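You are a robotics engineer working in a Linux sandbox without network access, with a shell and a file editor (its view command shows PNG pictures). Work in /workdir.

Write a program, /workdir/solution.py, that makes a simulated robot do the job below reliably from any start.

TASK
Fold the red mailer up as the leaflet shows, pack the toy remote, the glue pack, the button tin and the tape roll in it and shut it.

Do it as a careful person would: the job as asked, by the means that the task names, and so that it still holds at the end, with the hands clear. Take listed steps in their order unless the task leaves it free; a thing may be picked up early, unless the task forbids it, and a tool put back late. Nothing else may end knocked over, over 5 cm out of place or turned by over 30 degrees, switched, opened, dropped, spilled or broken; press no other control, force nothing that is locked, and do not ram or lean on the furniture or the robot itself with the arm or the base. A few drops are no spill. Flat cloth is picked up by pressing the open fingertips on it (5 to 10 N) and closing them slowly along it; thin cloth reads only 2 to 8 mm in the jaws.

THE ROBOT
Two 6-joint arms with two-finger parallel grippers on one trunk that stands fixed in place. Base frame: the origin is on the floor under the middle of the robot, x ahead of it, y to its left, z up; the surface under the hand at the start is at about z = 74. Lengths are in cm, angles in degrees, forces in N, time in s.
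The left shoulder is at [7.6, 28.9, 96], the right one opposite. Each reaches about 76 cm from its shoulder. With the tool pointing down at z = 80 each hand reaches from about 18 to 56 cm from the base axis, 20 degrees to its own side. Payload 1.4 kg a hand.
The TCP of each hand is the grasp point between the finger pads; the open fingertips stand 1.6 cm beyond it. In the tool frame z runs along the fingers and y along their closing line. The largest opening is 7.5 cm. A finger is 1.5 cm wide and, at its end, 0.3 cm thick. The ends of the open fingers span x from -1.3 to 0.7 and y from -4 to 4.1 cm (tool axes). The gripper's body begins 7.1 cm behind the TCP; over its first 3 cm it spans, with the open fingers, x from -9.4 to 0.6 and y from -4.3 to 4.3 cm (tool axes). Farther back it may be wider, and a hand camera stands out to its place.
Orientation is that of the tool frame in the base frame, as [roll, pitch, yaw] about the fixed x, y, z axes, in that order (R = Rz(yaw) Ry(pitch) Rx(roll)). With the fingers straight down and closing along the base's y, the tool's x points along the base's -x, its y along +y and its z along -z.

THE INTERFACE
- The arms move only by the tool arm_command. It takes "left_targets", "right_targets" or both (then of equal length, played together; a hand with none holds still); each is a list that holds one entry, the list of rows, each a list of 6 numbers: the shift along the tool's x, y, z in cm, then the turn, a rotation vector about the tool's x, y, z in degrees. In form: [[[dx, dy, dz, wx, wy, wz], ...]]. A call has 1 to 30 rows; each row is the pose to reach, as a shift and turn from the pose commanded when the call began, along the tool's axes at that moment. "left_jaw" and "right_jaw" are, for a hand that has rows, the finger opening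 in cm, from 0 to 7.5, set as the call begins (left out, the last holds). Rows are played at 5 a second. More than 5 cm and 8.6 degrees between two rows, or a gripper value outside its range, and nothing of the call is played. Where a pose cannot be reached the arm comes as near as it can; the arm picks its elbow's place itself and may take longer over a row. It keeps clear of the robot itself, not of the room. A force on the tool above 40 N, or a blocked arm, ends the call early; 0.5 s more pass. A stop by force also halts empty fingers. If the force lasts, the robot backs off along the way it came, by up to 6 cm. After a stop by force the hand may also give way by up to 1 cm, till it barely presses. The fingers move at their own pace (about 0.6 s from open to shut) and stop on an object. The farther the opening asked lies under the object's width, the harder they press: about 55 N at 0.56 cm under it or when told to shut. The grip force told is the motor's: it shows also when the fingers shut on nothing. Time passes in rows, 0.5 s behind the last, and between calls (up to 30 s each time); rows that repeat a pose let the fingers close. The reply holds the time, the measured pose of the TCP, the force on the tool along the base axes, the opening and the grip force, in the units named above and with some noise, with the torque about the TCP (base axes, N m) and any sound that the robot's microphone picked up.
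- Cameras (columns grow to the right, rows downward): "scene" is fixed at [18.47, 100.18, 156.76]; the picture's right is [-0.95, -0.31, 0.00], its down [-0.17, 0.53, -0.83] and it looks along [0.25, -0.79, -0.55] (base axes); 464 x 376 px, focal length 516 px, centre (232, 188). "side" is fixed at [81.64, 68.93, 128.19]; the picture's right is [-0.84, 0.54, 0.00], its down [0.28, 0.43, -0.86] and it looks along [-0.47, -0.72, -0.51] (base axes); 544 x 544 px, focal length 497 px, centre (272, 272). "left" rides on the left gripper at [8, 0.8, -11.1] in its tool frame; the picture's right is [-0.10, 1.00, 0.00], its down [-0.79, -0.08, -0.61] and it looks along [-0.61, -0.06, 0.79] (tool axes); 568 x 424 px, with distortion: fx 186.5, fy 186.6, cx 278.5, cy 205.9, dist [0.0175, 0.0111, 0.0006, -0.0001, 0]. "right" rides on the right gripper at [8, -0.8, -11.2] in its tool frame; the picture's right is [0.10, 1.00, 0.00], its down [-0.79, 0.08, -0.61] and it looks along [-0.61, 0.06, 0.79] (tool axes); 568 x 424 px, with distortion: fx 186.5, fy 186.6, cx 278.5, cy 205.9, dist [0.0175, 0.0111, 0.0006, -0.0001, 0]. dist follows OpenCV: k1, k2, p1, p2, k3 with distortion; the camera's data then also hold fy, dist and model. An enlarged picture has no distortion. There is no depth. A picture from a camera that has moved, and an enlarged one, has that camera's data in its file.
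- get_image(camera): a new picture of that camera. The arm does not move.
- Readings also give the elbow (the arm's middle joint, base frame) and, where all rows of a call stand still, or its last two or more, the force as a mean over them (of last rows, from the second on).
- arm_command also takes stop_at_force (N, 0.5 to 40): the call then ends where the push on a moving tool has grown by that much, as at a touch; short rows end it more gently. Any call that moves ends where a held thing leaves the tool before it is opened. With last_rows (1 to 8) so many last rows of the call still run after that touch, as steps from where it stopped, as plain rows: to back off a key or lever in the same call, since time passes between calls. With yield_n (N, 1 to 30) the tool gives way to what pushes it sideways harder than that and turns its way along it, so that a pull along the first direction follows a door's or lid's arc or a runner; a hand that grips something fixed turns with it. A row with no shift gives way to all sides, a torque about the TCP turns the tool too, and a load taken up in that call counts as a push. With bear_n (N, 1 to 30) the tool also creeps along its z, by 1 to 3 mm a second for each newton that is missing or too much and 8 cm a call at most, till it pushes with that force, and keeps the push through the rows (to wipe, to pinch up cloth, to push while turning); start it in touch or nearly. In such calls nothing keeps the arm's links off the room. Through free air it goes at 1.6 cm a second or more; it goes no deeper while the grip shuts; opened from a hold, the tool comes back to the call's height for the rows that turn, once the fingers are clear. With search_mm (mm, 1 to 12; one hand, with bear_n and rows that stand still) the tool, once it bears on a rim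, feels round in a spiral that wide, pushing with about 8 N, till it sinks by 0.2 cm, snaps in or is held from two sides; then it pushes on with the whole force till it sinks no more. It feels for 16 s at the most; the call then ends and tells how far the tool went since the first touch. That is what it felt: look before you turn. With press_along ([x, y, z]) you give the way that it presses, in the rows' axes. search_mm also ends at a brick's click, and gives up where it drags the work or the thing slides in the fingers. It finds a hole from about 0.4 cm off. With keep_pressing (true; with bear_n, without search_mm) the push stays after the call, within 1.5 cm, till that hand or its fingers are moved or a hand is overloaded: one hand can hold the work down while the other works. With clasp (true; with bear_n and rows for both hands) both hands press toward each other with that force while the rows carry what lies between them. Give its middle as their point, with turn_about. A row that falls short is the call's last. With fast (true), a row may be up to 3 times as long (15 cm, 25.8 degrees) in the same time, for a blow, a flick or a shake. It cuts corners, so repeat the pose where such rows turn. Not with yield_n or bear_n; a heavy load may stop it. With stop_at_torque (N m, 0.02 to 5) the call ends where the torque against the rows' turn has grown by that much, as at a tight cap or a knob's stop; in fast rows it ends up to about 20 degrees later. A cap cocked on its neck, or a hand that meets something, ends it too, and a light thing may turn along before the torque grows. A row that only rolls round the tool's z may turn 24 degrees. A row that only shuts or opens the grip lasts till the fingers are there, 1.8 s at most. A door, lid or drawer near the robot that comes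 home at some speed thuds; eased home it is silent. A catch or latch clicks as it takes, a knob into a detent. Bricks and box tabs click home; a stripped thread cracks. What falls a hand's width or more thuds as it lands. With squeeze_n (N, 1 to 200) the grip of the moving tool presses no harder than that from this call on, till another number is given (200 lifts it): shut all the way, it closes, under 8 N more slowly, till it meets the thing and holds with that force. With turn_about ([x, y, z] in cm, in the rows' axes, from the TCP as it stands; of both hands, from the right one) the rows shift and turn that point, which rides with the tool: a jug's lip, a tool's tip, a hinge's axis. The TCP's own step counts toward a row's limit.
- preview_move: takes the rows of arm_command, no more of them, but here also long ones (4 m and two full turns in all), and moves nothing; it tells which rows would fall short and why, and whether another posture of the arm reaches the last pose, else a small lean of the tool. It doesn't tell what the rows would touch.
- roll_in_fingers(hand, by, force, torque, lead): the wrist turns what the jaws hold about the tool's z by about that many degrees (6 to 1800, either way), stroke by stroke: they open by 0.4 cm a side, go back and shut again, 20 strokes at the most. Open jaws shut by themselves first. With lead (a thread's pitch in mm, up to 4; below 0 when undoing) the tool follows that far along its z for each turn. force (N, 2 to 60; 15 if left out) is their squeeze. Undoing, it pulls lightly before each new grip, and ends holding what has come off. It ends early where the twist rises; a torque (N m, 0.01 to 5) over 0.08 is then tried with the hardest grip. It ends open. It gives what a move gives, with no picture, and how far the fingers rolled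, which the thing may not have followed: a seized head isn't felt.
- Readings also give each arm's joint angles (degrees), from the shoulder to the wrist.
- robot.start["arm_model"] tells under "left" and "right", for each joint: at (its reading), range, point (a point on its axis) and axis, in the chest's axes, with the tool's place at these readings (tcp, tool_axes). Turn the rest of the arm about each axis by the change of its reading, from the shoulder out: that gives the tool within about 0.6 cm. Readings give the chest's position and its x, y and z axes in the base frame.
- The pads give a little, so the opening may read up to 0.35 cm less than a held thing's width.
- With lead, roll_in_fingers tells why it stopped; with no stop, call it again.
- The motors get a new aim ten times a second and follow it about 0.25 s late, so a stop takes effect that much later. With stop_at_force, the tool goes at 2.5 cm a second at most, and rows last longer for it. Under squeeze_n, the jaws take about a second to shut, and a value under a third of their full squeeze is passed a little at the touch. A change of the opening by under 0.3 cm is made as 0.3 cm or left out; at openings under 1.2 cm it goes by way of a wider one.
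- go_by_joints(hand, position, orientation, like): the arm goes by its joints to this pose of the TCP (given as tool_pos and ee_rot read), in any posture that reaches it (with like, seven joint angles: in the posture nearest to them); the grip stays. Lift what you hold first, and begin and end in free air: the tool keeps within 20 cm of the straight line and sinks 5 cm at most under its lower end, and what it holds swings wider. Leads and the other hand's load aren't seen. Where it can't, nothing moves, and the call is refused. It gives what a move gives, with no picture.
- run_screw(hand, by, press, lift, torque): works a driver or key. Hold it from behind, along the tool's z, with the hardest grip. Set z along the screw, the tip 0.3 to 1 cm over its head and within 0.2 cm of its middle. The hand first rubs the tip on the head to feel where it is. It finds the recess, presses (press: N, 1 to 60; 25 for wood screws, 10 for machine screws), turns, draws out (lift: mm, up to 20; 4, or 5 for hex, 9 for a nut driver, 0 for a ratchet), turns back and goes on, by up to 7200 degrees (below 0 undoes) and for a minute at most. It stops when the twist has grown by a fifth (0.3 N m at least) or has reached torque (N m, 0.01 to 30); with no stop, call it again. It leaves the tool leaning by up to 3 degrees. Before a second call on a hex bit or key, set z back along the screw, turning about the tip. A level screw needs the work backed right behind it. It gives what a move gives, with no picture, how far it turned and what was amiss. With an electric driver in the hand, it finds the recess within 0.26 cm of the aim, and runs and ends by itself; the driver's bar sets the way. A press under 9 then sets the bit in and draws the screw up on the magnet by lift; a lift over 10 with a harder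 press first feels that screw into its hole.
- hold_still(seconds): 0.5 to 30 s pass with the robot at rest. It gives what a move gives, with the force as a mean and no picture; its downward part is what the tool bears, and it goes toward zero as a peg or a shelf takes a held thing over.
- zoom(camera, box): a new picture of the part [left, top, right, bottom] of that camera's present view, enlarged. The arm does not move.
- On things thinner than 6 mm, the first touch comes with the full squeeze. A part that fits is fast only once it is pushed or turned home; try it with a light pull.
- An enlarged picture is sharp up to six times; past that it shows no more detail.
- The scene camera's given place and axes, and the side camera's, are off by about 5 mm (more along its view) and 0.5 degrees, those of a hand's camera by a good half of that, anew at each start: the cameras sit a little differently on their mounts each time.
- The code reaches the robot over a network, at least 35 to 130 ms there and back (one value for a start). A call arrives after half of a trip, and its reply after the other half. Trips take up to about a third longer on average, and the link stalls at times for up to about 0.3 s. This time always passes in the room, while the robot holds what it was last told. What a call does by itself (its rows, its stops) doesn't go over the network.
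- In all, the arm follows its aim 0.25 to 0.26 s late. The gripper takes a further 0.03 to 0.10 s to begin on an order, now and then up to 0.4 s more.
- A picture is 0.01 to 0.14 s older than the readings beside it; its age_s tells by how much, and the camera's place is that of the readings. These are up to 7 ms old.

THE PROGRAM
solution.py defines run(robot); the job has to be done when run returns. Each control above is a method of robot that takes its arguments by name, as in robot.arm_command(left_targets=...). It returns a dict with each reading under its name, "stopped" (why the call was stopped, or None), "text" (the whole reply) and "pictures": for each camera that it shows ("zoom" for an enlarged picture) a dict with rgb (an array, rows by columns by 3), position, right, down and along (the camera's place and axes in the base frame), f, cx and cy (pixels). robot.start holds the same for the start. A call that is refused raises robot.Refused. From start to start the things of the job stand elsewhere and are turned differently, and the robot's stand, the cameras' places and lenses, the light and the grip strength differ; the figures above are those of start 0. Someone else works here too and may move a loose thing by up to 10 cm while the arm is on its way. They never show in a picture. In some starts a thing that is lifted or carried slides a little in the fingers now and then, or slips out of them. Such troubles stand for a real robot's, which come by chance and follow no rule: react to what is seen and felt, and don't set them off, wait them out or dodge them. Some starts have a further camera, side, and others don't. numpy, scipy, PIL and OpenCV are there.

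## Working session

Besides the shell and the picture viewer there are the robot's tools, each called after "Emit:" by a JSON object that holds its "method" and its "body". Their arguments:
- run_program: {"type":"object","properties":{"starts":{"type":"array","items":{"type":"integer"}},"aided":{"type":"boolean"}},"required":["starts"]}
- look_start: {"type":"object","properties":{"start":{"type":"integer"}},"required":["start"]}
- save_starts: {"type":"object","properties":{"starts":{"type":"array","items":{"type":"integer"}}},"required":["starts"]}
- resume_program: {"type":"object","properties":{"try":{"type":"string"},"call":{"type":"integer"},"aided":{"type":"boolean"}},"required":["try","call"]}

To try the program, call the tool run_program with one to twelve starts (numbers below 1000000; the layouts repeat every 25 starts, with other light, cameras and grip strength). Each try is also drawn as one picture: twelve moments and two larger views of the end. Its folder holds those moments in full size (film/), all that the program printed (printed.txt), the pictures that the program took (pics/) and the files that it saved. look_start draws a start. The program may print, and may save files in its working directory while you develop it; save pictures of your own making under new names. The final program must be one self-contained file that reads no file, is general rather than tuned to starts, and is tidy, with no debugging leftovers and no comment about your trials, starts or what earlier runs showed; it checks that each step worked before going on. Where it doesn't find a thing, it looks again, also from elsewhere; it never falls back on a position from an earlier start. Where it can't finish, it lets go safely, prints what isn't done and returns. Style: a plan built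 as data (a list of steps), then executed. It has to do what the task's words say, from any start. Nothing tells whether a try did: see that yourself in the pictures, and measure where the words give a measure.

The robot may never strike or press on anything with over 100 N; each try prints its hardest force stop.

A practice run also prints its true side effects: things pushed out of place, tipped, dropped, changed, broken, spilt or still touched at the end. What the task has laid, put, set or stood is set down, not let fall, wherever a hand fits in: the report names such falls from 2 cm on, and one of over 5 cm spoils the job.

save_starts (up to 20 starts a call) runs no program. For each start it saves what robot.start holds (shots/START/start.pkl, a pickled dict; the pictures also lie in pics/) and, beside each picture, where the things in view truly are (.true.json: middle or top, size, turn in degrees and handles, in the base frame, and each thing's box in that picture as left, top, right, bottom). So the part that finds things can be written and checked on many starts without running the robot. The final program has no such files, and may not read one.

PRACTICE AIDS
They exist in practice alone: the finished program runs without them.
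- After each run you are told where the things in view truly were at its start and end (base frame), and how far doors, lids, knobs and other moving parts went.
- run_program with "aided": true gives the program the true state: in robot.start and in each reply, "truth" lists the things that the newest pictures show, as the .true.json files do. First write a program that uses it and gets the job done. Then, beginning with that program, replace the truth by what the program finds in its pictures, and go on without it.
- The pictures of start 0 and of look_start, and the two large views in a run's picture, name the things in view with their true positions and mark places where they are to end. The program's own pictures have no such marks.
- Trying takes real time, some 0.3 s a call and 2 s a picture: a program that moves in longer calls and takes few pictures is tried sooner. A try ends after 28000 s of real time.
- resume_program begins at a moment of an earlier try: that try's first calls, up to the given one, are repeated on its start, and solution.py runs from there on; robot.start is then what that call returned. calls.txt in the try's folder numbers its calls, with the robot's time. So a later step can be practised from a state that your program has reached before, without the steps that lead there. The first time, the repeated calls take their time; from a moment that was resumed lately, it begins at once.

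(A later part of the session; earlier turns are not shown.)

```bash
cd /workdir && cat src/d_eye.py src/e_job.py
```

```text
# ---------------------------------------------------------------- seeing the mailer

def trace_rim(step=0.6):
    """Points along the outlines of all panels, the panel of each, and whether it lies clear of the corners."""
    points, owners, straight = [], [], []
    for owner, (_, _, _, outline) in enumerate(PANELS.values()):
        for a, b in zip(outline, np.roll(outline, -1, 0)):
            count = max(1, round(np.linalg.norm(b - a) / step))
            points += [a + (b - a) * i / count for i in range(count)]
            owners += [owner] * count
            straight += [i > 0 for i in range(count)]
    return np.array(points), np.array(owners), np.array(straight)


RIM, OWNER, STRAIGHT = trace_rim()
PANEL_STARTS = np.flatnonzero(np.diff(OWNER)) + 1


def rim_points(place, angles, eye):
    """The outline points of a mailer, on those faces of its panels that are turned to the eye."""
    T = np.array(list(panel_poses(place, angles).values()))[OWNER]
    lift = CARD * (((eye - T[:, :3, 3]) * T[:, :3, 2]).sum(1) > 0)
    return T[:, :3, 3] + T[:, :3, 0] * RIM[:, :1] + T[:, :3, 1] * RIM[:, 1:] + T[:, :3, 2] * lift[:, None]


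def sample(image, pixels, outside=0):
    """Values of an image at an array of pixel positions with two or three axes."""
    grid = np.clip(pixels - 0.5, -9, 9999).astype(np.float32).reshape(len(pixels), -1, 2)
    values = cv2.remap(image, grid[..., 0], grid[..., 1], cv2.INTER_LINEAR, borderValue=outside)
    return values.reshape(pixels.shape[:-1] + image.shape[2:])


class View:
    """A picture freed of its distortion, the place of its camera, and where it shows red card."""

    def __init__(self, camera, picture, place):
        self.camera, self.place, rgb = camera, place, picture['rgb']
        self.focal, self.centre = np.array([picture['f'], picture.get('fy', picture['f'])]), np.array([picture['cx'], picture['cy']])
        if np.any(picture.get('dist', 0)):
            lens = np.eye(3)
            lens[[0, 1], [0, 1]], lens[:2, 2] = self.focal, self.centre - 0.5
            rgb = cv2.undistort(rgb, lens, np.asarray(picture['dist'], float))
        self.colour = cv2.GaussianBlur(rgb.astype(np.float32), (0, 0), 0.7)
        red, green, blue = self.colour.transpose(2, 0, 1)
        self.redness = red - 2 * green + blue
        self.card = np.clip((np.minimum(self.redness, 1.3 * (red - blue)) / (red + 15) - 0.17) / 0.2, 0, 1)
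        brightest = self.colour.max(2)
        bright = brightest / np.percentile(brightest, 80) + (brightest - self.colour.min(2)) / (brightest + 15)
        self.clear = np.clip((bright - 0.62) / 0.2, 0, 1).astype(np.float32) * (1 - self.card)   # neither card nor the dark robot
        self.evidence = cv2.resize(self.card - self.clear, None, fx=0.5, fy=0.5, interpolation=cv2.INTER_AREA)

    def project(self, points, place=None):
        """Pixel positions of points, and the size (cm) of a pixel there."""
        seen = at(inv(self.place if place is None else place), points)
        depth = np.maximum(seen[..., 2], 1)
        return self.centre + self.focal * seen[..., :2] / depth[..., None], depth / self.focal[0]

    def on_plane(self, pixels, height):
        """The points of a level plane that these pixels show."""
        rays = np.insert((np.asarray(pixels) - self.centre) / self.focal, 2, 1, -1) @ self.place[:3, :3].T
        return self.place[:3, 3] + rays * (height - self.place[2, 3]) / np.minimum(rays[..., 2:], -0.02)

    def silhouette(self, pixels, scale=1):
        mask = np.zeros((self.card if scale == 1 else self.evidence).shape, np.uint8)
        for outline in np.split(np.round((pixels * scale - 0.5) * 8).astype(np.int32), PANEL_STARTS):
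            cv2.fillPoly(mask, [outline], 1, shift=3)
        return mask

    def overlap(self, points, place=None):
        """The area (cm2) of red card that a mailer would cover in the picture, less that of other things."""
        pixels, sizes = self.project(points, place)
        return cv2.sumElems(self.evidence * self.silhouette(pixels, 0.5))[0] * 4 * self.project(points.mean(0))[1] ** 2

    def edges(self, points, place, reach):
        """The outline points on the silhouette that have an edge of card within reach (cm); also how many could have one."""
        pixels, sizes = self.project(points, place)
        along = np.roll(pixels, -1, 0) - np.roll(pixels, 1, 0)
        along[PANEL_STARTS - 1], along[-1] = (pixels - np.roll(pixels, 1, 0))[PANEL_STARTS - 1], pixels[-1] - pixels[-2]
        normals = along[:, ::-1] * (1, -1) / (np.linalg.norm(along, axis=1)[:, None] + 1e-9)
        mask = self.silhouette(pixels).astype(np.float32)
        outward = sample(mask, pixels - 3 * normals, np.nan) - sample(mask, pixels + 3 * normals, np.nan)
        index = np.flatnonzero(STRAIGHT & (abs(outward) > 0.9) & (sizes * self.focal[0] > 4))
        if not len(index):
            return index, np.zeros((0, 2)), np.zeros((0, 2)), index
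        pixels, normals = pixels[index], normals[index] * np.sign(outward[index, None])
        span = math.ceil(np.clip(reach / np.median(sizes[index]), 2, 25))
        offsets = np.arange(-span - 3, span + 3.1, 0.5)
        line = pixels[:, None] + offsets[:, None] * normals[:, None]
        redness, card, clear = (sample(image, line) for image in (self.redness, self.card, self.clear))
        fall = redness[:, 4:-8] - redness[:, 8:-4]
        score = fall * (card[:, :-12] > 0.6) * (clear[:, 12:] > 0.5) * np.exp(-0.5 * (offsets[6:-6] / span) ** 2)
        rows, best = np.arange(len(index)), np.clip(score.argmax(1), 1, score.shape[1] - 2)
        before, peak, after = (fall[rows, best + k] for k in (-1, 0, 1))
        offset = offsets[best + 6] + 0.25 * np.clip((before - after) / np.minimum(before - 2 * peak + after, -1e-3), -2, 2)
        found = score[rows, best] > 6
        unhidden = np.minimum(*(card + clear)[:, [2 * span, 2 * span + 12]].T) > 0.5
        return index[found], (pixels + offset[:, None] * normals)[found], normals[found], index[found | unhidden]

    def misfit(self, points, place, match):
        """How far (cm) the outline lies from the edges that were found for it."""
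        index, targets, normals, _ = match
        pixels, sizes = self.project(points[index], place)
        return ((pixels - targets) * normals).sum(1) * sizes


def climb(score, x, steps, rounds=4):
    """Pattern search for the highest score, halving the steps in each round."""
    x, best = np.array(x, float), score(x)
    for moves in np.diag(steps) / 2.0 ** np.arange(rounds)[:, None, None]:
        for _ in range(12):
            before = best
            for move in moves[moves.any(1)]:
                for trial in (x + move, x - move):
                    value = score(trial)
                    if value > best:
                        x, best = trial, value
                        break
            if best == before:
                break
    return x, best


def settle(views, scene, x, spread, reaches=(0.9, 0.5, 0.3)):
    """Fits x to the edges in the views; scene(x) gives for each view the outline points and the camera's place.

    Returns x, the edges' information about it, and the share of the unhidden outline that lies on an edge."""
    guess = np.array(x, float)
    for reach in reaches:
        matches = [view.edges(*seen, reach) for view, seen in zip(views, scene(x))]

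        def misfits(x):
            return np.concatenate([view.misfit(*seen, match) for view, seen, match in zip(views, scene(x), matches)])

        fit = least_squares(lambda x: np.append(np.arcsinh(misfits(x) / (0.25 * reach)) / 2, (x - guess) / spread), x, max_nfev=6)
        x = fit.x
    slopes = fit.jac[:-len(x)]
    return x, slopes.T @ slopes, (abs(misfits(x)) < 0.25).sum() / (sum(len(match[3]) for match in matches) + 10)


def shifted(place, x):
    return place @ pose([x[0], x[1], 0], rot(Z, x[2]))


def fit_mailer(views, place, angles, loose=(), unknown=(), rough=0.5):
    """Finds the mailer near a place, with the angles of its loose panels, of which the unknown ones may be far off.

    Also tells how well the outline agrees with the pictures."""
    free = [*unknown, *(name for name in loose if name not in unknown)]

    def shape(x):
        turned = {name: min(angles.get(name, 0) + turn, STOPS.get(name, 175)) for name, turn in zip(free, x[3:])}
        return shifted(place, x), {**angles, **turned}

    def scene(x):
        return [(rim_points(*shape(x), view.place[:3, 3]), None) for view in views]

    def score(x):
        points = rim_points(*shape(x), at(place, (0, 0, 99)))
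        return sum(view.overlap(points) for view in views) - 0.05 * abs(x[3:]).sum()

    steps = [rough, rough, 3 * rough] + [16 * (name in unknown) for name in free]
    x, best = climb(score, np.zeros(len(steps)), steps, 3 if rough < 1 else 5)
    for leap in np.eye(len(x))[3:3 + len(unknown)]:
        other = max((x + turn * leap for turn in range(-112, 49, 16)), key=score)
        if score(other) > best + 5:
            x, best = climb(score, other, steps, 3 if rough < 1 else 5)
    x, _, agreement = settle(views, scene, x, np.array([1, 1, 3] + [4] * len(free)))
    return *shape(x), agreement


def find_blank(views):
    """The rough place of the flat blank, wherever it lies on the table."""
    cell = 0.8
    xs, ys = np.arange(-15, 105, cell), np.arange(-75, 75, cell)
    ground = np.stack([*np.meshgrid(xs, ys, indexing='ij'), np.full((len(xs), len(ys)), TABLE + CARD)], -1)
    plan = sum(sample(view.card - view.clear, view.project(ground)[0]) for view in views)
    half, best = 40, (-np.inf,)
    for yaw in range(0, 360, 4):
        stencil = np.zeros((2 * half + 1, 2 * half + 1), np.float32)
        for outline in np.split(RIM @ rot(Z, yaw)[:2, :2].T, PANEL_STARTS):
            cv2.fillPoly(stencil, [np.round(outline[:, ::-1] / cell + half).astype(np.int32)], 1)
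        scores = cv2.matchTemplate(plan, stencil, cv2.TM_CCORR)
        i, j = np.unravel_index(scores.argmax(), scores.shape)
        best = max(best, (scores[i, j], xs[i + half], ys[j + half], yaw))
    return on_table(*best[1:])


def sight(view, blank):
    """The place of a camera as seen from the flat blank, the matrix that weighs departures from it, and the agreement."""
    points = rim_points(blank, {}, view.place[:3, 3])
    x, _ = climb(lambda x: view.overlap(points, view.place @ nudge(x)), np.zeros(6), [0, 0, 2, *[500 / view.focal[0]] * 2, 3])
    x, information, agreement = settle([view], lambda x: [(points, view.place @ nudge(x))], x, np.array([2, 2, 2, 3, 3, 3]), (1.4, 0.9, 0.5, 0.3))
    doubt = np.linalg.inv(information + 1e-6 * np.eye(6)) + np.diag([0.05, 0.05, 0.05, 0.15, 0.15, 0.15]) ** 2
    return inv(blank) @ view.place @ nudge(x), np.linalg.inv(np.linalg.cholesky(doubt)), agreement

# ---------------------------------------------------------------- the job's state

OTHER = {'left': 'right', 'right': 'left'}
CAMERAS = ('scene', *SIDES)


class Job(Rig):
    """The robot, and what it knows of the mailer, the table and the goods."""

    def __init__(self, robot):
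        super().__init__(robot)
        self.scene_picture, self.scene_errors = robot.start['pictures']['scene'], np.zeros(6)
        self.place = self.home = on_table(39, 0, -90)         # the mailer's frame, and where it is best worked on
        self.angles, self.loose = {}, set()                   # the folds, and those that are not fixed
        self.room = None                                      # how far each spot of the table is from anything else
        self.holder, self.grip = None, {}                     # the hand that holds the front wall, and where
        self.attempt = 0

    def target(self, side, point, spin=0, tilt=0, pitch=0, tip=TIP, push=(0, 0, 0), moment=(0, 0, 0)):
        """A hand's pose and push, given in the mailer's frame for the right hand and mirrored for the left.

        The hand points down with its camera to the front, is spun about itself, tilted outward and pitched to the front."""
        turn = rot(X, pitch) @ rot(Y, tilt) @ rot(Z, spin)
        return self.aimed(side, point, turn @ -Z, turn @ -Y, tip, push, moment)

    def aimed(self, side, point, z, x, tip=TIP, push=(0, 0, 0), moment=(0, 0, 0)):
        """As target, with the tool's z and x axes given."""
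        sign = self.arms[side].sign
        mirror, tip = np.array([sign, 1, 1]), np.multiply(tip, (1, sign, 1))
        R, force = aim(z * mirror, x * mirror), push * mirror
        moment = moment * mirror * sign + np.cross(R @ (tip - TIP), force)
        return self.place @ pose(point * mirror - R @ tip, R), np.append(self.place[:3, :3] @ force, self.place[:3, :3] @ moment)

    def parked(self, side, height=14):
        """Beside the mailer, with a good view of it."""
        return self.target(side, (24, -2, height), 0, 15, 10)

    def park(self, *sides):
        self.move({side: self.parked(side) for side in sides})

    def view(self, camera, picture=None):
        picture = picture or self.call('get_image', camera=camera)['pictures'][camera]
        if camera == 'scene':
            return View(camera, picture, camera_pose(picture) @ nudge(self.scene_errors))
        arm = self.arms[camera]
        tool = camera_pose(picture) @ inv(arm.mount)
        return View(camera, picture, arm.now() @ inv(arm.read) @ tool @ nudge(arm.errors[12:18]) @ arm.mount)

    def scene_view(self):
        """The scene camera's picture of the mailer and its surroundings, enlarged."""
        whole = self.view('scene', self.scene_picture)
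        pixels, sizes = whole.project(rim_points(self.place, self.angles, whole.place[:3, 3]))
        margin, size = 8 / sizes.mean(), np.array(whole.card.shape[::-1])
        low, high = np.clip(pixels.min(0) - margin, 0, size - 40), np.clip(pixels.max(0) + margin, 40, size)
        picture = self.call('zoom', camera='scene', box=[int(value) for value in (*low, *high)])['pictures']['zoom']
        turn = camera_pose(self.scene_picture)
        return View('scene', picture, turn @ nudge(self.scene_errors) @ inv(turn) @ camera_pose(picture))

    def locate(self, *unknown):
        """Looks where the mailer is and how its loose panels stand; the unknown ones may have turned far."""
        self.loose |= set(unknown) & set(MIDDLE_PANELS)
        views = [self.scene_view(), *map(self.view, SIDES)]
        for rough in (0.5, 4):
            place, angles, agreement = fit_mailer(views, self.place, self.angles, sorted(self.loose), unknown, rough)
            if agreement > 0.6:
                break
        need(agreement > 0.45, 'the mailer is not seen as expected')
        self.place, self.angles = place, angles
        return views


# ---------------------------------------------------------------- getting ready

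LOOKOUTS = [((22, -2, 16), 0, 10, 15), ((14, 6, 8), 0, 32, 0), ((13, -7, 7), 0, 34, -6), ((13, -2, 9), -35, 8, 8),
            ((12, 1, 12), 0, 12, 50), ((12, -4, 9), 40, 5, 20), ((11, -8, 8), 90, 38, 28), ((10, -3, 8), 90, 38, -18),
            ((10, 3, 17), 90, 26, 45), ((30, 2, 16), 45, 0, 20), ((24, -2, 14), 0, 15, 10)]
CELL = 0.5
GROUND = np.stack([*np.meshgrid(np.arange(10, 90, CELL), np.arange(-70, 70, CELL), indexing='ij'), np.full((160, 280), TABLE)], -1)


def calibrate(job, sightings):
    """Fits the blank's place and the errors of the arms and cameras to the sightings; returns their misfits."""
    arm_spread = np.r_[[2] * 6, 0.01, 0.05, 0.1, 0.5, 1, 0.01, [0.3] * 6, [0.15] * 3, [0.2] * 3]
    spread = np.r_[3, 3, 5, 0.5, 0.5, 0.9, 0.5, 0.5, 0.5, 0.4, 0.4, 0.4, 1, 1.5, 0.3, arm_spread, arm_spread]

    def unpack(z):
        shift, scene, trunk, *arms = np.split(z * spread, [3, 9, 15, 39])
        return shifted(job.place, shift), scene, {side: USUAL_ERRORS + own + np.r_[np.zeros(18), trunk] for side, own in zip(SIDES, arms)}

    def misfits(z):
        blank, scene, errors = unpack(z)
        for camera, given, q, seen, weights in sightings:
            if camera == 'scene':
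                place = given @ nudge(scene)
            else:
                arm = job.arms[camera]
                place = arm.true_pose(q, errors[camera]) @ given @ nudge(errors[camera][12:18]) @ arm.mount
            off = inv(blank @ seen) @ place
            yield weights @ np.append(off[:3, 3], rotvec(off[:3, :3]))

    z = least_squares(lambda z: np.concatenate([*misfits(z), z]), np.zeros(len(spread)), loss='soft_l1', f_scale=2, max_nfev=15).x
    sizes = [np.linalg.norm(misfit) for misfit in misfits(z)]
    job.place, job.scene_errors, errors = unpack(z)
    for side, arm in job.arms.items():
        arm.errors = errors[side]
        arm.goal = arm.now()
    return sizes


def map_room(job, views):
    """For each spot of the table, its distance from the table's edge and from all things but the blank."""
    wood, other = np.zeros((2, *GROUND.shape[:2]), np.float32)
    for view in views:
        pixels, sizes = view.project(GROUND)
        weight = sample(view.clear, pixels) * (sizes * view.focal[0] > 4) / np.maximum(sizes, 0.2)
        tint = np.diff(np.log(sample(view.colour, pixels) + 5), axis=2)
        usual = np.median(tint[(weight > 2) & (np.linalg.norm(GROUND - job.place[:3, 3], axis=2) < 28)], axis=0)
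        like = np.linalg.norm(tint - usual, axis=2) < 0.16
        wood += weight * like
        other += weight * ~like
    free = (wood > np.maximum(other, 1)).astype(np.uint8)
    cells = (rim_points(job.place, {}, 99 * Z)[:, 1::-1] - GROUND[0, 0, 1::-1]) / CELL
    for outline in np.split(np.round(cells).astype(np.int32), PANEL_STARTS):
        cv2.polylines(cv2.fillPoly(free, [outline], 1), [outline], True, 1, 3)
    x, y = GROUND[..., 0], GROUND[..., 1]
    votes = np.sign(wood - other) * (x < 42) * (abs(y) < 35)
    edge, slope = max(((edge, slope) for edge in np.arange(12, 42, CELL / 2) for slope in np.arange(-0.1, 0.101, 0.01)),
                      key=lambda line: votes[x > line[0] + line[1] * y].sum())
    job.room = cv2.distanceTransform(cv2.medianBlur(free, 5) * (x > edge + slope * y), cv2.DIST_L2, 5) * CELL


def room_at(job, points):
    return sample(job.room, (points[:, 1::-1] - GROUND[0, 0, 1::-1]) / CELL + 0.5)


def survey(job):
    """Looks at the flat blank from many sides, which shows both where it lies and where the hands truly are."""
    sightings, views = [], []
    for number, lookout in enumerate(LOOKOUTS):
        blank, job.place = job.place, on_table(39, 0, -90)
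        job.move({side: job.target(side, *lookout) for side in SIDES}, dict.fromkeys(SIDES, 0), hold=1)
        pictures = {camera: job.call('get_image', camera=camera)['pictures'][camera] for camera in (SIDES if number else CAMERAS)}
        seen = [job.view(camera, picture) for camera, picture in pictures.items()]
        job.place = blank if number else find_blank(seen)
        for view in seen:
            place, weights, agreement = sight(view, job.place)
            given, arm = camera_pose(pictures[view.camera]), job.arms.get(view.camera)
            if agreement > 0.7:
                given = inv(arm.forward(arm.q)[0]) @ given @ inv(arm.mount) if arm else given
                sightings.append((view.camera, given, arm and arm.q, place, weights))
                views.append((view, place))
        if number == 0:
            need(len(sightings) > 1, 'the blank is not found')
            calibrate(job, sightings)
    misfits = calibrate(job, sightings)
    need(len(sightings) > 1.5 * len(LOOKOUTS) and np.percentile(misfits, 85) < 6, 'the pictures of the blank disagree')
    for view, place in views:
        view.place = job.place @ place
    map_room(job, [view for view, _ in views])


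def best_place(job):
    """The place, square before the robot, where both hands reach all of the blank and it has most room."""
    points = np.array([(u, v, 1.5) for u, v in RIM[::2] if v > -5.6] + [(s * 24, v, 1.5) for s in (-1, 1) for v in (-2, 0, 2)])

    def cost(x, y, yaw):
        crowding = np.maximum(0, points[:, 2] - room_at(job, at(on_table(x, y, yaw), points)))
        return (x - 39) ** 2 + 0.2 * y ** 2 + 0.3 * (yaw + 91.5) ** 2 + 30 * crowding.max() ** 2 + (crowding ** 2).sum()

    places = [(x, y, yaw) for x in np.arange(37.5, 43, 0.5) for y in range(-6, 7) for yaw in (-94, -92, -90, -88)
              if abs(y) + 1.7 * abs(x - 39.2) < 6.6]
    return on_table(*min(places, key=lambda place: cost(*place)))


def square_up(job):
    """Slides the blank with a fingertip of each hand to where it is worked on."""
    job.home, pull = best_place(job), 3.6
    job.locate()
    for _ in range(6):
        if near(job.place, job.home, 0.6, 2):
            return
        paths, slide, before = {}, job.home @ inv(job.place), job.place
        for side, arm in job.arms.items():
            v = np.clip(arm.sign * wrap(-90 - heading(job.place)) / 6, -4, 4)
            down, over = (job.target(side, (15, v, height), 0, 10, 5)[0] for height in (CARD, 5))
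            way = at(slide @ down, TIP) - at(down, TIP)
            press, drag = np.r_[-7 * Z, 0, 0, 0], np.r_[-7 * Z + pull * unit(way), 0, 0, 0]
            paths[side] = [over, down, (down, press), (down, drag), (slide @ down, drag), (slide @ down, press), slide @ down, slide @ over]
        job.move({side: path[0] for side, path in paths.items()}, dict.fromkeys(SIDES, 0))
        job.move({side: path[1:] for side, path in paths.items()}, step=1)
        job.place = job.home
        job.move({side: job.target(side, (17, 0, 11), 0, 12, 10) for side in SIDES})
        job.locate()
        start, end, goal = (at(place, [(-15, 0, 0), (15, 0, 0)]).ravel() for place in (before, job.place, job.home))
        pull = np.clip(pull + 0.6 * (goal - end) @ unit(goal - start), 1.5, 5.5)
    need(near(job.place, job.home, 1.5, 5), 'the blank does not slide')
```

```bash
cd /workdir && cat src/h_pack.py src/i_shut.py src/y_plan.py dev/dbg.py dev/exp.py dev/exp_r.py dev/mk.sh dev/rs.sh dev/lg.sh; diff src_old_083/f_fold.py src/f_fold.py
```

```text
# ---------------------------------------------------------------- packing

# name: (size, place in the tray)
GOODS = {'toy remote': ((14, 4, 1.8), (0, 2.55)), 'glue pack': ((5.8, 2.6, 2), (0, -1.9)),
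         'tape roll': ((4.1, 4.1, 1.9), (5.95, -1.95)), 'button tin': ((3.9, 3.9, 2), (6, -1.95))}


def grip_pose(point, bearing, lean, roll=0):
    """The fingertips at a point, leaning from the vertical toward a bearing."""
    ahead = np.array([cos(bearing), sin(bearing), 0])
    R = rot(ahead, roll) @ aim(ahead * sin(lean) - Z * cos(lean), -ahead)
    return pose(point - R @ TIP, R)


def choose_grip(arm, size, point, yaw):
    outward, options = math.degrees(math.atan2(point[1] + 30 * arm.sign, point[0] - 6)), []
    if size[0] == size[1]:
        ways = [(outward + turn, False) for turn in range(-60, 61, 15)]
    else:
        ways = [(yaw + turn, turn % 180 == 0) for turn in range(0, 360, 180 if size[0] > 7 else 90)]
    for bearing, across in ways:
        for lean in range(0 if size[0] > 7 else 21, 50, 3):
            for roll in (0, -7, 7, -14, 14):
                T = grip_pose(point, bearing, lean, roll)
                if all(arm.inverse(U)[1] > 5 and min(body_room(U)) > 1 for U in (T, T @ pose([0, 0, -5]), pose([0, 0, 3]) @ T)):
                    options.append((lean + 3 * abs(roll) + abs(wrap(bearing - outward)) / 10 + 8 * across, bearing, lean, roll, across))
    need(options, 'it is out of reach')
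    return min(options)[1:]


def pack(job, name):
    size, (u, v) = GOODS[name]
    foot, yaw = job.find(name)
    side = 'left' if foot[1] > 0 else 'right'
    arm, point = job.arms[side], foot + 0.75 * Z
    bearing, lean, roll, across = choose_grip(arm, size, point, yaw)
    long, wide = size[:2] if across else size[1::-1]
    T = grip_pose(point, bearing, lean, roll)
    job.move({side: [pose([0, 0, 5]) @ T @ pose([0, 0, -5]), T @ pose([0, 0, -5])]}, {side: 7.5}, hold=1)
    foot, yaw = job.find(name, side)
    point = foot + 0.75 * Z
    bearing, lean, roll, across = choose_grip(arm, size, point, yaw)
    T = grip_pose(point, bearing, lean, roll)
    job.move({side: T @ pose([0, 0, -5])}, {side: min(7.5, wide + 2.5)})
    job.move({side: T}, step=1.2, hold=1)
    job.move({side: T}, {side: 0}, hold=5, squeeze_n=10)
    held = arm.width
    need(held > wide - 0.7, 'the hand missed it')
    level = grip_pose(point, 0, lean)[:3, :3].T
    sole = TIP + level @ (0, 0, -0.75)
    corners = sole + np.array([(i * long / 2, j * wide / 2, 0) for i in (-1, 1) for j in (-1, 1)]) @ level.T * (0.8 if size[0] == size[1] else 1)
    way = (90, lean, 22 if size[0] > 7 else 0) if across else (0, -8 if u else 0, 21)

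    def carried(v, z, u=u):
        P = job.target(side, (u, v, z), *way, tip=sole * (1, arm.sign, 1))[0]
        return pose([0, 0, TABLE + z - at(P, corners)[:, 2].min()]) @ P

    vs = (-0.5, 0.4, 1.6) if across else (-3.8, -2.5, -2.4)
    job.move({side: [pose([0, 0, 3]) @ T, pose([0, 0, 8]) @ T, carried(-6, 9, 26), carried(-5, 9, u + 5), carried(vs[0], 8.5)]})
    need(arm.width > held - 0.5, 'it slipped out')
    job.find(name, side)
    job.move({side: [carried(vs[1], 6.3), carried(vs[2], 2.5), carried(v, 0.7), carried(v, 0.3), (carried(v, 0.3), np.r_[-1.5 * Z, 0, 0, 0])]}, step=1, hold=1)
    job.move({side: carried(v, 0.3)}, {side: max(held, wide) + 0.7}, hold=3, squeeze_n=200)
    job.move({side: [carried((v + vs[2]) / 2, 2.5), carried(vs[1], 6.3), carried(vs[0], 8.5)]}, step=1.5)
    job.move({side: [carried(-5, 9, u + 5), carried(-6, 9, 24), job.parked(side)]})
    job.locate()

# ---------------------------------------------------------------- shutting

def offset(job, side, target, shift):
    """A target's pose, shifted along the mailer's axes."""
    return pose(job.place[:3, :3] @ np.multiply(shift, (job.arms[side].sign, 1, 1))) @ target[0]


def fold_wing(job, side):
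    """Turns the lid's wing in with the shut fingers, far enough that it springs back to just inside the side wall."""
    helper, wing, arm = OTHER[side], side + ' wing', job.arms[side]

    def behind(angle, share=1):
        force = share * min(1 + angle / 45, 4.3)
        T, marks = panel('wing', back=90, lid=4 * force * cos(angle), wing=angle), (0, 20, 45, 70, 90, 130, 170)
        push = force * (T[:3, 2] + np.interp(angle, (60, 100), (0, 0.25)) * T[:3, 0])
        return job.target(side, at(T, (13.15, 15.5, -0.45)), 0, np.interp(angle, marks, (35, 35, 35, 35, 30, 15, 5)),
                          np.interp(angle, marks, (0, 5, 22, 39, 52, 58, 62)), push=push)

    def holding(angle, share=1):
        return on_wall(job, helper, 89, 14, 8, brace=share * angle / 80 * np.array([sin(angle), cos(angle)]))

    hold_wall(job, helper, 14, 8)
    for strength in (1, 1.3, 1.6):
        job.locate()
        start, angles = behind(-22, 0), (*range(0, 151, 15), 160, 172)
        job.move({side: [offset(job, side, start, (5, -8, 3)), offset(job, side, start, (4, 0, 2)), start]}, {side: 0})
        job.move({side: [behind(angle, strength if angle > 90 else 1) for angle in angles], helper: list(map(holding, angles))},
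                 step=0.8, turn=5, hold=1)
        job.wait(6)
        short = arm.sign * job.place[:3, 0] @ (at(arm.now(), TIP) - at(arm.goal, TIP))
        job.move({side: [behind(150, 0.7), behind(125, 0.4), behind(100, 0), behind(80, 0), job.target(side, (16, -2, 12), 0, 30, 35)],
                  helper: [holding(150, 0.6), holding(0)]}, step=1.2)
        job.park(side)
        job.angles[wing] = 98 if short < 0.6 else 80
        if short < 0.6:
            return
    raise Failed('the wing does not turn far enough')


def crease_tuck(job, side):
    """Pinches the tuck flap and bends it as far as the wings allow."""
    helper = OTHER[side]

    def held(tuck, lid, tuck_moment=0, lid_moment=0, out=0):
        force = (tuck_moment - lid_moment) / 10.47
        point = at(panel('tuck', back=90, lid=lid, tuck=tuck), (2.5 + out * sin(30), 24.27 + out * cos(30), CARD / 2))
        return job.target(side, point, 90, 30, lid + tuck, push=force * np.array([0, cos(lid), sin(lid)]),
                          moment=(tuck_moment + 2.6 * force * cos(tuck)) * X)

    def moment(angle):
        return math.copysign(min(0.36 * abs(angle), 9 + 0.085 * abs(angle)), angle)

    hold_wall(job, helper, 14, 8)
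    job.locate('lid', 'tuck')
    tuck, lid = job.angles['tuck'], job.angles['lid']
    job.move({side: [offset(job, side, held(tuck, lid, out=6), (4, -8, 0)), held(tuck, lid, out=6)]}, {side: 4.5})
    job.move({side: held(tuck, lid)}, step=1.5)
    pinch(job, side, held(tuck, lid), 'tuck flap')
    stages = ((10, 0), (25, 0), (40, -3), (55, -8), (70, -14), (85, -20), (100, -29), (112, -37), (122, -45))
    job.move({side: [held(tuck, lid, moment(tuck), moment(lid)) for tuck, lid in stages],
              helper: on_wall(job, helper, 89, 14, 8, brace=(0, -1.5))}, turn=6, hold=2)
    job.wait(6)
    job.move({side: [held(100, -35, 9, -5), held(75, -15, 0, 3), held(72, 3, 0, 8), held(73, -6)], helper: on_wall(job, helper, 89, 10, 8)})
    job.move({side: [held(73, -6)] * 2 + [held(73, -6, out=6), job.target(side, (14, 0, 22), 90, 30, 20), job.parked(side)]}, {side: 4})
    release_wall(job)
    job.angles.update(front=90, lid=-8, tuck=66)
    job.locate('lid', 'tuck')
    need(job.angles['tuck'] > 40, 'the tuck flap springs back too far')


def fork(job, side, point, pitch, offside=0, push=(0, 0)):
    """The open fingers, one before the other, with a point between their tips (offside: cm toward the front finger)."""
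    return job.target(side, point, 90, 26, pitch, (0.6, offside, 1.6), (0, *push))


def cage_tuck(job, side):
    """Leads the lid forward by a fingertip on its flap, drives the open fingers over both so that the flap folds in, and pinches them."""
    rest, opening = job.angles['lid'], 3.4
    lid = max(25, rest + 12)

    def leading(lid, tuck, pitch, *push):
        return fork(job, side, at(panel('tuck', back=90, lid=lid, tuck=tuck), (0.3, 23.9, 0)), pitch, opening / 2, push)

    def wedge(*push):
        ends = at(panel('lid', back=90, lid=lid), (0.3, 18.9, 0)), at(panel('tuck', back=90, lid=lid, tuck=116), (0.3, 24.45, 0))
        return fork(job, side, np.mean(ends, 0), lid - 32, 0, push)

    start, lids = leading(rest, job.angles['tuck'], 12, 0, 0), rest + (lid - rest) * np.array([0.2, 0.55, 0.85])
    job.move({side: [offset(job, side, start, shift) for shift in ((14, -3, 4), (0, 0, 4), (0, 0, 1.2))]}, {side: opening}, squeeze_n=200)
    job.move({side: [start, leading(lids[0], 76, 7, -0.7, -2), leading(lids[1], 88, 0, -0.3, -3.5), leading(lids[2], 96, -6, 0.5, -5)]}, step=0.7)
    job.move({side: wedge(2.4, -8)}, step=0.2, hold=4)
    job.move({side: wedge(2, -8)}, {side: 0}, hold=4, squeeze_n=10)
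    need(2.2 < job.arms[side].width < 3.9, 'the lid slipped out of the pinch')


def shut_lid(job, side):
    """Swings the pinched lid down until its flap is inside the front wall, then presses it home with the rear finger."""
    arm = job.arms[side]
    cage_tuck(job, side)
    width, grasp = arm.width, inv(job.place) @ arm.now()
    u, v, z = at(grasp, (0.6, -arm.sign * width / 2, 1.6)) - (0, 5.4, 5.95)
    start, radius = math.degrees(math.atan2(-v, z)), math.hypot(v, z)
    pitch = math.degrees(math.atan2(grasp[1, 2], -grasp[2, 2]))

    def on_lid(lid, pitch, opening, force=0, over=0):
        return fork(job, side, at(panel('lid', back=90, lid=lid), (arm.sign * u, 11.2 + radius, 0)) + over * Z, pitch, -opening / 2, (0, -force))

    job.move({side: [on_lid(lid, pitch + lid - start, width, np.interp(lid, (25, 45, 70), (4.3, 3.5, 3)))
                     for lid in np.linspace(start + 3, 71, 6)]}, step=0.5, turn=4, hold=1)
    job.move({side: [on_lid(73, 32, width + 0.4, 4.5), on_lid(78, 15, width + 0.4, 5), on_lid(84, 3, width + 0.4, 5)]},
             {side: width + 0.4}, turn=4, squeeze_n=200)
    job.move({side: [on_lid(90, 3, 5, 6), on_lid(90, 3, 5, 10)]}, {side: 5}, step=0.5, hold=2)
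    job.wait(6)
    job.move({side: [on_lid(90, 3, 5), on_lid(90, 3, 5, over=7), job.target(side, (16, -2, 14), 60, 15, 10), job.parked(side)]})
    job.wait(3)
    job.angles.update(lid=89, tuck=91)
    job.locate('lid', 'tuck')
    need(job.angles['lid'] > 84, 'the lid springs open')


# ---------------------------------------------------------------- the plan

PLAN = [
    ('find the blank and calibrate the hands on it', survey),
    ('square the blank up', square_up),
    ('lift the right front ear', lift_ear, 'right'),
    ('lift the front wall', lift_front, 'right'),
    ('stand the front wall up', stand_front, 'right'),
    ('fold the left front ear in', fold_front_ear, 'left'),
    ('fold the left back ear in', fold_back_ear, 'left'),
    ('loosen the left side', loosen_strip, 'left'),
    ('put the blank straight', recentre),
    ('fold the right front ear in', fold_front_ear, 'right'),
    ('fold the right back ear in', fold_back_ear, 'right'),
    ('loosen the right side', loosen_strip, 'right'),
    ('put the blank straight', recentre),
    ('raise the back wall', raise_back, 'right'),
    ('roll the right side wall in', close_side, 'right'),
    ('let go of the back wall', leave_back, 'right'),
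    ('roll the left side wall in', close_side, 'left'),
    ('let go of the tray', finish_tray),
    ('pack the toy remote', pack, 'toy remote'),
    ('pack the glue pack', pack, 'glue pack'),
    ('pack the tape roll', pack, 'tape roll'),
    ('pack the button tin', pack, 'button tin'),
    ('fold the left wing in', fold_wing, 'left'),
    ('fold the right wing in', fold_wing, 'right'),
    ('crease the tuck flap', crease_tuck, 'right'),
    ('shut the lid', shut_lid, 'right'),
]

import pickle, os, sys, time, traceback
from PIL import Image
np.set_printoptions(precision=2, suppress=True, linewidth=200)
TNAME = {'front wall': 'front', 'back wall': 'back', 'lid': 'lid', 'tuck flap': 'tuck'}
for _s in SIDES:
    for _a, _b in (('front ear', 'front ear'), ('back ear', 'back ear'), ('outer wall', 'outer'), ('wall top', 'top'), ('inner wall', 'inner'), ('lid wing', 'wing')): TNAME[_s + ' ' + _a] = _s + ' ' + _b
SHORT = lambda n: ''.join(w[0] for w in n.split()).upper() if ' ' in n else n
LOG = []
def say(*a): LOG.append(' '.join(map(str, a))); open('log.txt', 'a').write(LOG[-1] + '\n')
def caller():
    f = sys._getframe(2); out = []
    while f and f.f_code.co_name not in ('drive', 'run'):
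        if f.f_code.co_name not in ('move', 'play', 'call', 'park', 'pinch', 'locate'): out.append('%s:%d' % (f.f_code.co_name, f.f_lineno - f.f_code.co_firstlineno))
        f = f.f_back
    return '<'.join(out)
class Dev(Job):
    snaps = True
    def __init__(s, robot):
        Job.__init__(s, robot); s.calls = 0; s.ang = {}; s.things = {}; s.trueM = None; s.gauge = np.eye(4); s.lags = []; s.pics = []; s.t = 0
        s.fixed = {k: {a: b for a, b in c.items() if a != 'rgb'} for k, c in robot.start['pictures'].items() if k in ('scene', 'side')}; s.absorb(robot.start)
    def absorb(s, r):
        t = r.get('truth') or []
        for x in t:
            old = s.things.get(x['name'])
            if old and x['name'] in GOODS and np.linalg.norm(np.subtract(old['centre'], x['centre'])) > 1.5 and min(a.width for a in s.arms.values()) < 9: say('   moved', x['name'], old['centre'], '->', x['centre'], x['yaw'], x['tilt'])
            s.things[x['name']] = x
            if x['name'] == 'red mailer': s.trueM = pose([*x['centre'][:2], TABLE], rot(Z, x['yaw'])); s.lift = (x['centre'][2] - 74.15, x['tilt'])
        s.ang.update({TNAME[x['name'][11:]]: x['now'] for x in t if 'now' in x})
    def call(s, name, **kw):
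        r = Job.call(s, name, **kw); s.calls += 1; s.absorb(r); s.t = r.get('t', s.t)
        if 'left_tool_pos' in r:
            for line in r['text'].split('\n'):
                key = line.split(':')[0]
                if not (key.startswith(('left_', 'right_', 'chest')) or key == 't' or 'joints allow' in key or not key): say('  !! call', s.calls, caller(), line[:170])
            s.lags.append({k: dict(call=s.calls, told=a.inverse(a.told)[0], read=a.inverse(a.read)[0], head=a.heading.copy(), push=a.push, plan=a.planned) for k, a in s.arms.items()})
        return r
    def row(s, arm, goal, push):
        T = Job.row(s, arm, goal, push)
        if arm.margin < 0: say('  IK', caller(), arm.side, 'margin %.0f' % arm.margin, arm.planned.round(0))
        return T
    def state(s):
        if s.trueM is None: return ''
        D = inv(s.place) @ s.gauge @ s.trueM
        return ' '.join('%s=%.0f' % (SHORT(k), s.ang[k]) for k in PANELS if abs(s.ang.get(k, 0)) >= 1.5 and (k in s.loose or abs(s.ang[k] - s.angles.get(k, 0)) > 2.5)) + ' d(%.1f %.1f %.0f)' % (D[0, 3], D[1, 3], heading(D)) + (' up%.1f/%d' % s.lift if s.lift[0] > 0.25 or s.lift[1] > 1 else '')
    def snap(s, name, p=(0, 0, 4), size=44):
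        cam = 'side' if 'side' in s.fixed else 'scene'; c = s.fixed[cam]; q = at(inv(camera_pose(c)) @ s.place, p); u, v = c['cx'] + c['f'] * q[0] / q[2], c['cy'] + c['f'] * q[1] / q[2]; h = size * c['f'] / q[2] / 2
        W, H = 2 * c['cx'], 2 * c['cy']
        r = s.call('zoom', camera=cam, box=[int(max(0, u - h)), int(max(0, v - h * H / W)), int(min(W, u + h)), int(min(H, v + h * H / W))])
        Image.fromarray(r['pictures']['zoom']['rgb']).save('s%03d_%s.jpg' % (s.calls, name), quality=88)
    def move(s, paths, *a, **k):
        who = caller()
        try: Job.move(s, paths, *a, **k)
        finally:
            near = [x for x in paths if at(s.arms[x].goal, TIP)[2] < TABLE + 8 or s.arms[x].push.any() or 'tuck' in who or 'lid' in who]
            if s.snaps and near and not who.startswith(('survey', 'square_up')): s.snap(who.split('<')[0].replace(':', '_'))
            if not who.startswith('survey'): say('  [%d %s]' % (s.calls, who), s.state() if s.snaps and near else '', *['|%s e%s w%.2f' % (x[0], (at(inv(s.place) @ s.arms[x].now(), TIP) - at(inv(s.place) @ s.arms[x].goal, TIP)).round(1).tolist(), s.arms[x].width) + s.force(x) for x in paths])
    def force(s, x):
        a = s.arms[x]
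        if not a.push.any(): return ''
        T, P, A = a.forward(a.q); lag = a.inverse(a.told)[0] - a.inverse(a.read)[0] - SAG * weight_torques(T, P, A); tau = (lag - a.play * a.heading * 0.7) / GIVE
        J = np.array([joint_torques(P, A, at(T, TIP), e) for e in np.eye(3)] + list(A.T / 100)).T; W = 1 / (a.play / GIVE); S = np.array([9, 9, 9, 15, 15, 15.])
        w = S * np.linalg.solve((J * S).T * W ** 2 @ (J * S) + np.eye(6) * .25, (J * S).T * W ** 2 @ tau)
        return ' F%s' % (s.place[:3, :3].T @ w[:3]).round(1).tolist()
    def locate(s, *unknown):
        before = (s.place, dict(s.angles), sorted(s.loose | set(unknown)), unknown); s.seen = []
        try: return Job.locate(s, *unknown)
        finally:
            pickle.dump(dict(views=s.seen, before=before, after=(s.place, dict(s.angles)), true=(s.gauge @ s.trueM if s.trueM is not None else None, dict(s.ang)), things=s.things, gauge=s.gauge, arms={k: (a.now(), a.width, a.q) for k, a in s.arms.items()}), open('v%03d.pkl' % s.calls, 'wb'))
            say('  <%d locate %s t=%.0f> (%.1f %.1f %.0f) ag %.2f' % (s.calls, caller(), s.t, *s.place[:2, 3], heading(s.place), AG[-1] if AG else 0), s.state(), '| err', *['%s%+.0f' % (SHORT(k), s.angles.get(k, 0) - s.ang.get(k, 0)) for k in before[2] if abs(s.angles.get(k, 0) - s.ang.get(k, 0)) > 1.5])
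    def keep(s, tag, name):
        pickle.dump(dict(views=s.seen, name=name, things=s.things, gauge=s.gauge, place=s.place, angles=s.angles, arms={k: (a.now(), a.width, a.q) for k, a in s.arms.items()}), open('%s%03d.pkl' % (tag, s.calls), 'wb'))
    def find(s, name, side=None):
        s.seen = []
        if side: s.view(side); s.keep('h', name)
        elif name in ('toy remote', 'button tin'):
            for point, lean in (((40, 30, TABLE + 18), 10), ((44, 44, TABLE + 18), 32)):
                s.move({k: grip_pose(np.multiply(point, (1, -a.sign, 1)), 0, lean) for k, a in s.arms.items()}, dict.fromkeys(SIDES, 0), hold=1)
                for k in SIDES: s.view(k)
            s.view('scene'); s.keep('g', name); s.park(*SIDES)
        x = s.things[name]; return at(s.gauge, np.array(x['centre']) - Z * GOODS[name][0][2] / 2), x['yaw'] + heading(s.gauge)
    def mark(s, name):
        s.wait(0.5); d = {k: v for k, v in s.__dict__.items() if k not in ('robot', 'seen')}; pickle.dump({**d, "arms": {k: a.__dict__ for k, a in s.arms.items()}}, open("state_%s.pkl" % name, "wb"))
AG = []; _fit_mailer = fit_mailer; _calibrate = calibrate; _View = View; CUR = []
def fit_mailer(*a, **k): r = _fit_mailer(*a, **k); AG.append(r[2]); return r
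class View(_View):
    def __init__(v, camera, picture, place):
        _View.__init__(v, camera, picture, place)
        if CUR and hasattr(CUR[0], 'seen') and picture is not CUR[0].scene_picture: CUR[0].seen.append((camera, picture, place))
def calibrate(job, sightings):
    t = time.time(); r = _calibrate(job, sightings)
    if len(sightings) > 4:
        if job.trueM is not None:
            a = np.subtract(*(job.things['red mailer %s inner wall' % k]['centre'] for k in SIDES[::-1])) if all('red mailer %s inner wall' % k in job.things for k in SIDES) else job.trueM[:3, 0]
            job.gauge = job.place @ inv(on_table(*job.trueM[:2, 3], math.degrees(math.atan2(a[1], a[0]))))
        say('  cal', len(sightings), 'misfit med %.1f max %.1f' % (np.median(r), max(r)), 'gauge', at(job.gauge, (40, 0, 74)) - (40, 0, 74), '%.1f' % heading(job.gauge), 't %.1f' % (time.time() - t))
        pickle.dump(dict(sightings=sightings, views=job.seen, place=job.place, things=job.things, gauge=job.gauge, errors={k: a.errors for k, a in job.arms.items()}, start=job.robot.start), open('cal.pkl', 'wb'))
    return r
def resume(robot, path):
    G = Dev.__new__(Dev); G.__dict__.update(pickle.load(open(path, 'rb'))); G.robot = robot
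    for k, d in list(G.arms.items()): G.arms[k] = Arm.__new__(Arm); G.arms[k].__dict__.update(d)
    return G
def drive(job, first=0, last=99):
    if not hasattr(job, 'home'): job.home = best_place(job)
    CUR[:] = [job]; job.seen = []
    try:
        for n, (what, step, *args) in list(enumerate(PLAN))[first:last + 1]:
            if n > first: job.mark('%02d' % n)
            say('== %d %s call %d t %.0f' % (n, what, job.calls, job.t)); step(job, *args)
        job.mark('%02d' % (n + 1)); say('== end call', job.calls); print('done', n, 't %.0f' % job.t)
    except Exception as e:
        say(traceback.format_exc(limit=-2)); print('step', n, what, 'call', job.calls, repr(e)); job.snap('failed')
    pickle.dump(job.lags, open('lags.pkl', 'wb'))
def run(robot):
    drive(Dev(robot))
def run(robot):
    drive(resume(robot, '/workdir/runs/082_start7/state_14.pkl'), 14, 17)
#!/bin/bash
cd /workdir; cat src/[a-y]_*.py dev/dbg.py dev/${1:-exp.py} > solution.py; python3 -c "import ast;ast.parse(open('/workdir/solution.py').read())"
#!/bin/bash
# rs.sh run start saved-step [first [last]] : build a resume program, print the call to resume from
cd /workdir; printf "def run(robot):\n    drive(resume(robot, '/workdir/runs/$1_start$2/state_%02d.pkl'), ${4:-$3}, ${5:-99})\n" $3 > dev/exp_r.py; bash dev/mk.sh exp_r.py; grep "^== $3 " runs/$1_start$2/log.txt
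#!/bin/bash
# lg.sh run start [from-step [to-step]] : compact log
f=/workdir/runs/$1_start$2/log.txt
awk -v a=${3:-0} -v b=${4:-99} '/^== [0-9]/{n=$2} n>=a && n<=b' $f | sed 's/<[a-z_]*:[0-9]*//g; s/, / /g; s/-0\.0\b/0/g; s/\b0\.0\b/0/g; s/\b0\././g' | cut -c1-${W:-170}
23c23
<     return target[0] @ pose([0, 0, -distance])
---
>     return target[0] @ pose(-distance * Z)
155c155
<     top = max(angle for angle in range(90, 143) if angle == 90 or job.arms[side].solve(on_wall(job, side, angle)[0])[2] > 3)
---
>     top = max(angle for angle in range(90, 146) if angle == 90 or job.arms[side].solve(on_wall(job, side, angle)[0])[2] > 1)
157c157
<     job.wait(25)
---
>     job.wait(12)
308,310c308,317
< def close_side(job, side):
<     """Pushes the side strip up, rolls it over the ears with one finger, pinches the two walls together and seats their tabs."""
<     helper, arm, clicks = OTHER[side], job.arms[side], job.clicks
---
> def steadying(job, side, brace=0):
>     """The hand that keeps the tray still while the other closes a side."""
>     if job.holder == 'back':
>         return on_back_ear(job, side, 88, 43, 12, 32, brace)
>     return on_wall(job, side, 89, 12, 8, brace=(brace, 0))
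> 
> 
> def roll_strip(job, side):
>     """Pushes the side strip up and rolls it over the ears with one finger; ends with a finger on each side of the wall."""
>     helper = OTHER[side]
315,319d321
<     def holding(brace):
<         if job.holder == 'back':
<             return on_back_ear(job, helper, 88, 43, 12, 32, brace)
<         return on_wall(job, helper, 89, 12, 8, brace=(brace, 0))
< 
321c323,324
<         job.move({side: path((25, 9, 35), (24.3, 2, 40), (23.4, 0.7, 40), (21.3, 0.7, 40)), helper: holding(0)}, {side: 0}, step=2)
---
>         job.move({side: path((25, 9, 35), (24.3, 2, 40), (23.4, 0.7, 40), (21.3, 0.7, 40)), helper: steadying(job, helper)},
>                  {side: 0}, step=2)
323c326
<                   helper: holding(1)}, step=0.8, turn=5)
---
>                   helper: steadying(job, helper, 1)}, step=0.8, turn=5)
328,329c331,332
<         job.move({side: path((17, 12, 33), (13, 6.2, 33)), helper: holding(0)}, {side: 7.5}, step=2)
<         job.move({side: path((9.5, 7, 36), (8, 7.3, 38, -1.5)), helper: holding(1)}, step=0.8)
---
>         job.move({side: path((17, 12, 33), (13, 6.2, 33)), helper: steadying(job, helper)}, {side: 7.5}, step=2)
>         job.move({side: path((9.5, 7, 36), (8, 7.3, 38, -1.5)), helper: steadying(job, helper, 1)}, step=0.8)
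333,341c336,355
<     for _ in range(4):
<         for squeeze in (2, 7, 11, 16, 24, 200):
<             job.move({side: path((10.45, 2, 0)), helper: holding(0)}, {side: 0}, step=0.25, hold=8 if squeeze < 8 else 3, squeeze_n=squeeze)
<             if arm.width < 1.03:
<                 break
<         if squeeze > 2:
<             job.move({side: path((10.45, 1.8, 0, 0, min(1.6 * squeeze, 20)), (10.45, 1, 0, 0, min(2.2 * squeeze, 26)), (10.45, 1.4, 0, 0, 4))}, step=0.15)
<         job.move({side: path((10.45, 1.4, 0))}, {side: 3}, hold=2, squeeze_n=200)
<         if squeeze == 2 or job.clicks > clicks:
---
> 
> 
> def close_side(job, side):
>     """Rolls the side wall in, pinches its two layers together and draws the inner one down until its tabs click into the floor."""
>     helper, arm, clicks = OTHER[side], job.arms[side], job.clicks
> 
>     def wall(z, down=0, u=10.45):
>         return job.target(side, (u, -0.5, z), 0, 0, 33, push=(0, down / 5, -down))
> 
>     roll_strip(job, side)
>     for force in (20, 24, 28, 28):
>         job.move({side: wall(2), helper: steadying(job, helper)}, {side: 0}, step=0.25, hold=8, squeeze_n=6)
>         caught = arm.width < 1.03
>         if not caught:
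>             job.move({side: wall(2)}, {side: 0}, hold=5, squeeze_n=200)
>         force = 16 if caught else force
>         job.move({side: [wall(1.8, 0.7 * force), wall(1, force), wall(1.4, 4), wall(1.5)]}, step=0.15, hold=1)
>         found = arm.sign * at(inv(job.place) @ arm.now(), TIP)[0]
>         job.move({side: wall(1.5, u=found)}, {side: 3}, hold=2, squeeze_n=200)
>         if caught or job.clicks > clicks:
343,346c357,362
<     job.move({side: path((10.45, 8.5, 0))}, step=2)
<     job.move({side: path((10.35, 8.5, 0))}, {side: 0}, hold=2)
<     job.move({side: path((10.35, 6.2, 0), (10.35, 6.15, 0, 0, 10))}, step=0.7, hold=3)
<     job.move({side: path((10.35, 6.2, 0), (10.35, 9, 0))}, step=1)
---
>     job.move({side: wall(8.5, u=found)}, step=2)
>     for u in found + np.array([-0.1, -0.35, 0.15]):
>         if caught and job.clicks == clicks:
>             job.move({side: wall(8.5, u=u)}, {side: 0}, hold=2)
>             job.move({side: [wall(6.3, u=u), wall(6.15, 4, u), wall(6.1, 11, u)]}, step=0.7, hold=3)
>             job.move({side: [wall(6.2, u=u), wall(9, u=u)]}, step=1)
348,349c364,366
<     job.angles.update({f'{side} {name}': angle for name, angle in (SIDE_WALL if job.clicks > clicks else SPRUNG_WALL).items()})
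<     need(job.clicks > clicks, 'the tabs of the side wall did not click home')
---
>     seated = job.clicks > clicks
>     job.angles.update({f'{side} {name}': angle for name, angle in (SIDE_WALL if seated or caught else SPRUNG_WALL).items()})
>     need(seated, 'the tabs of the side wall did not click home')
```

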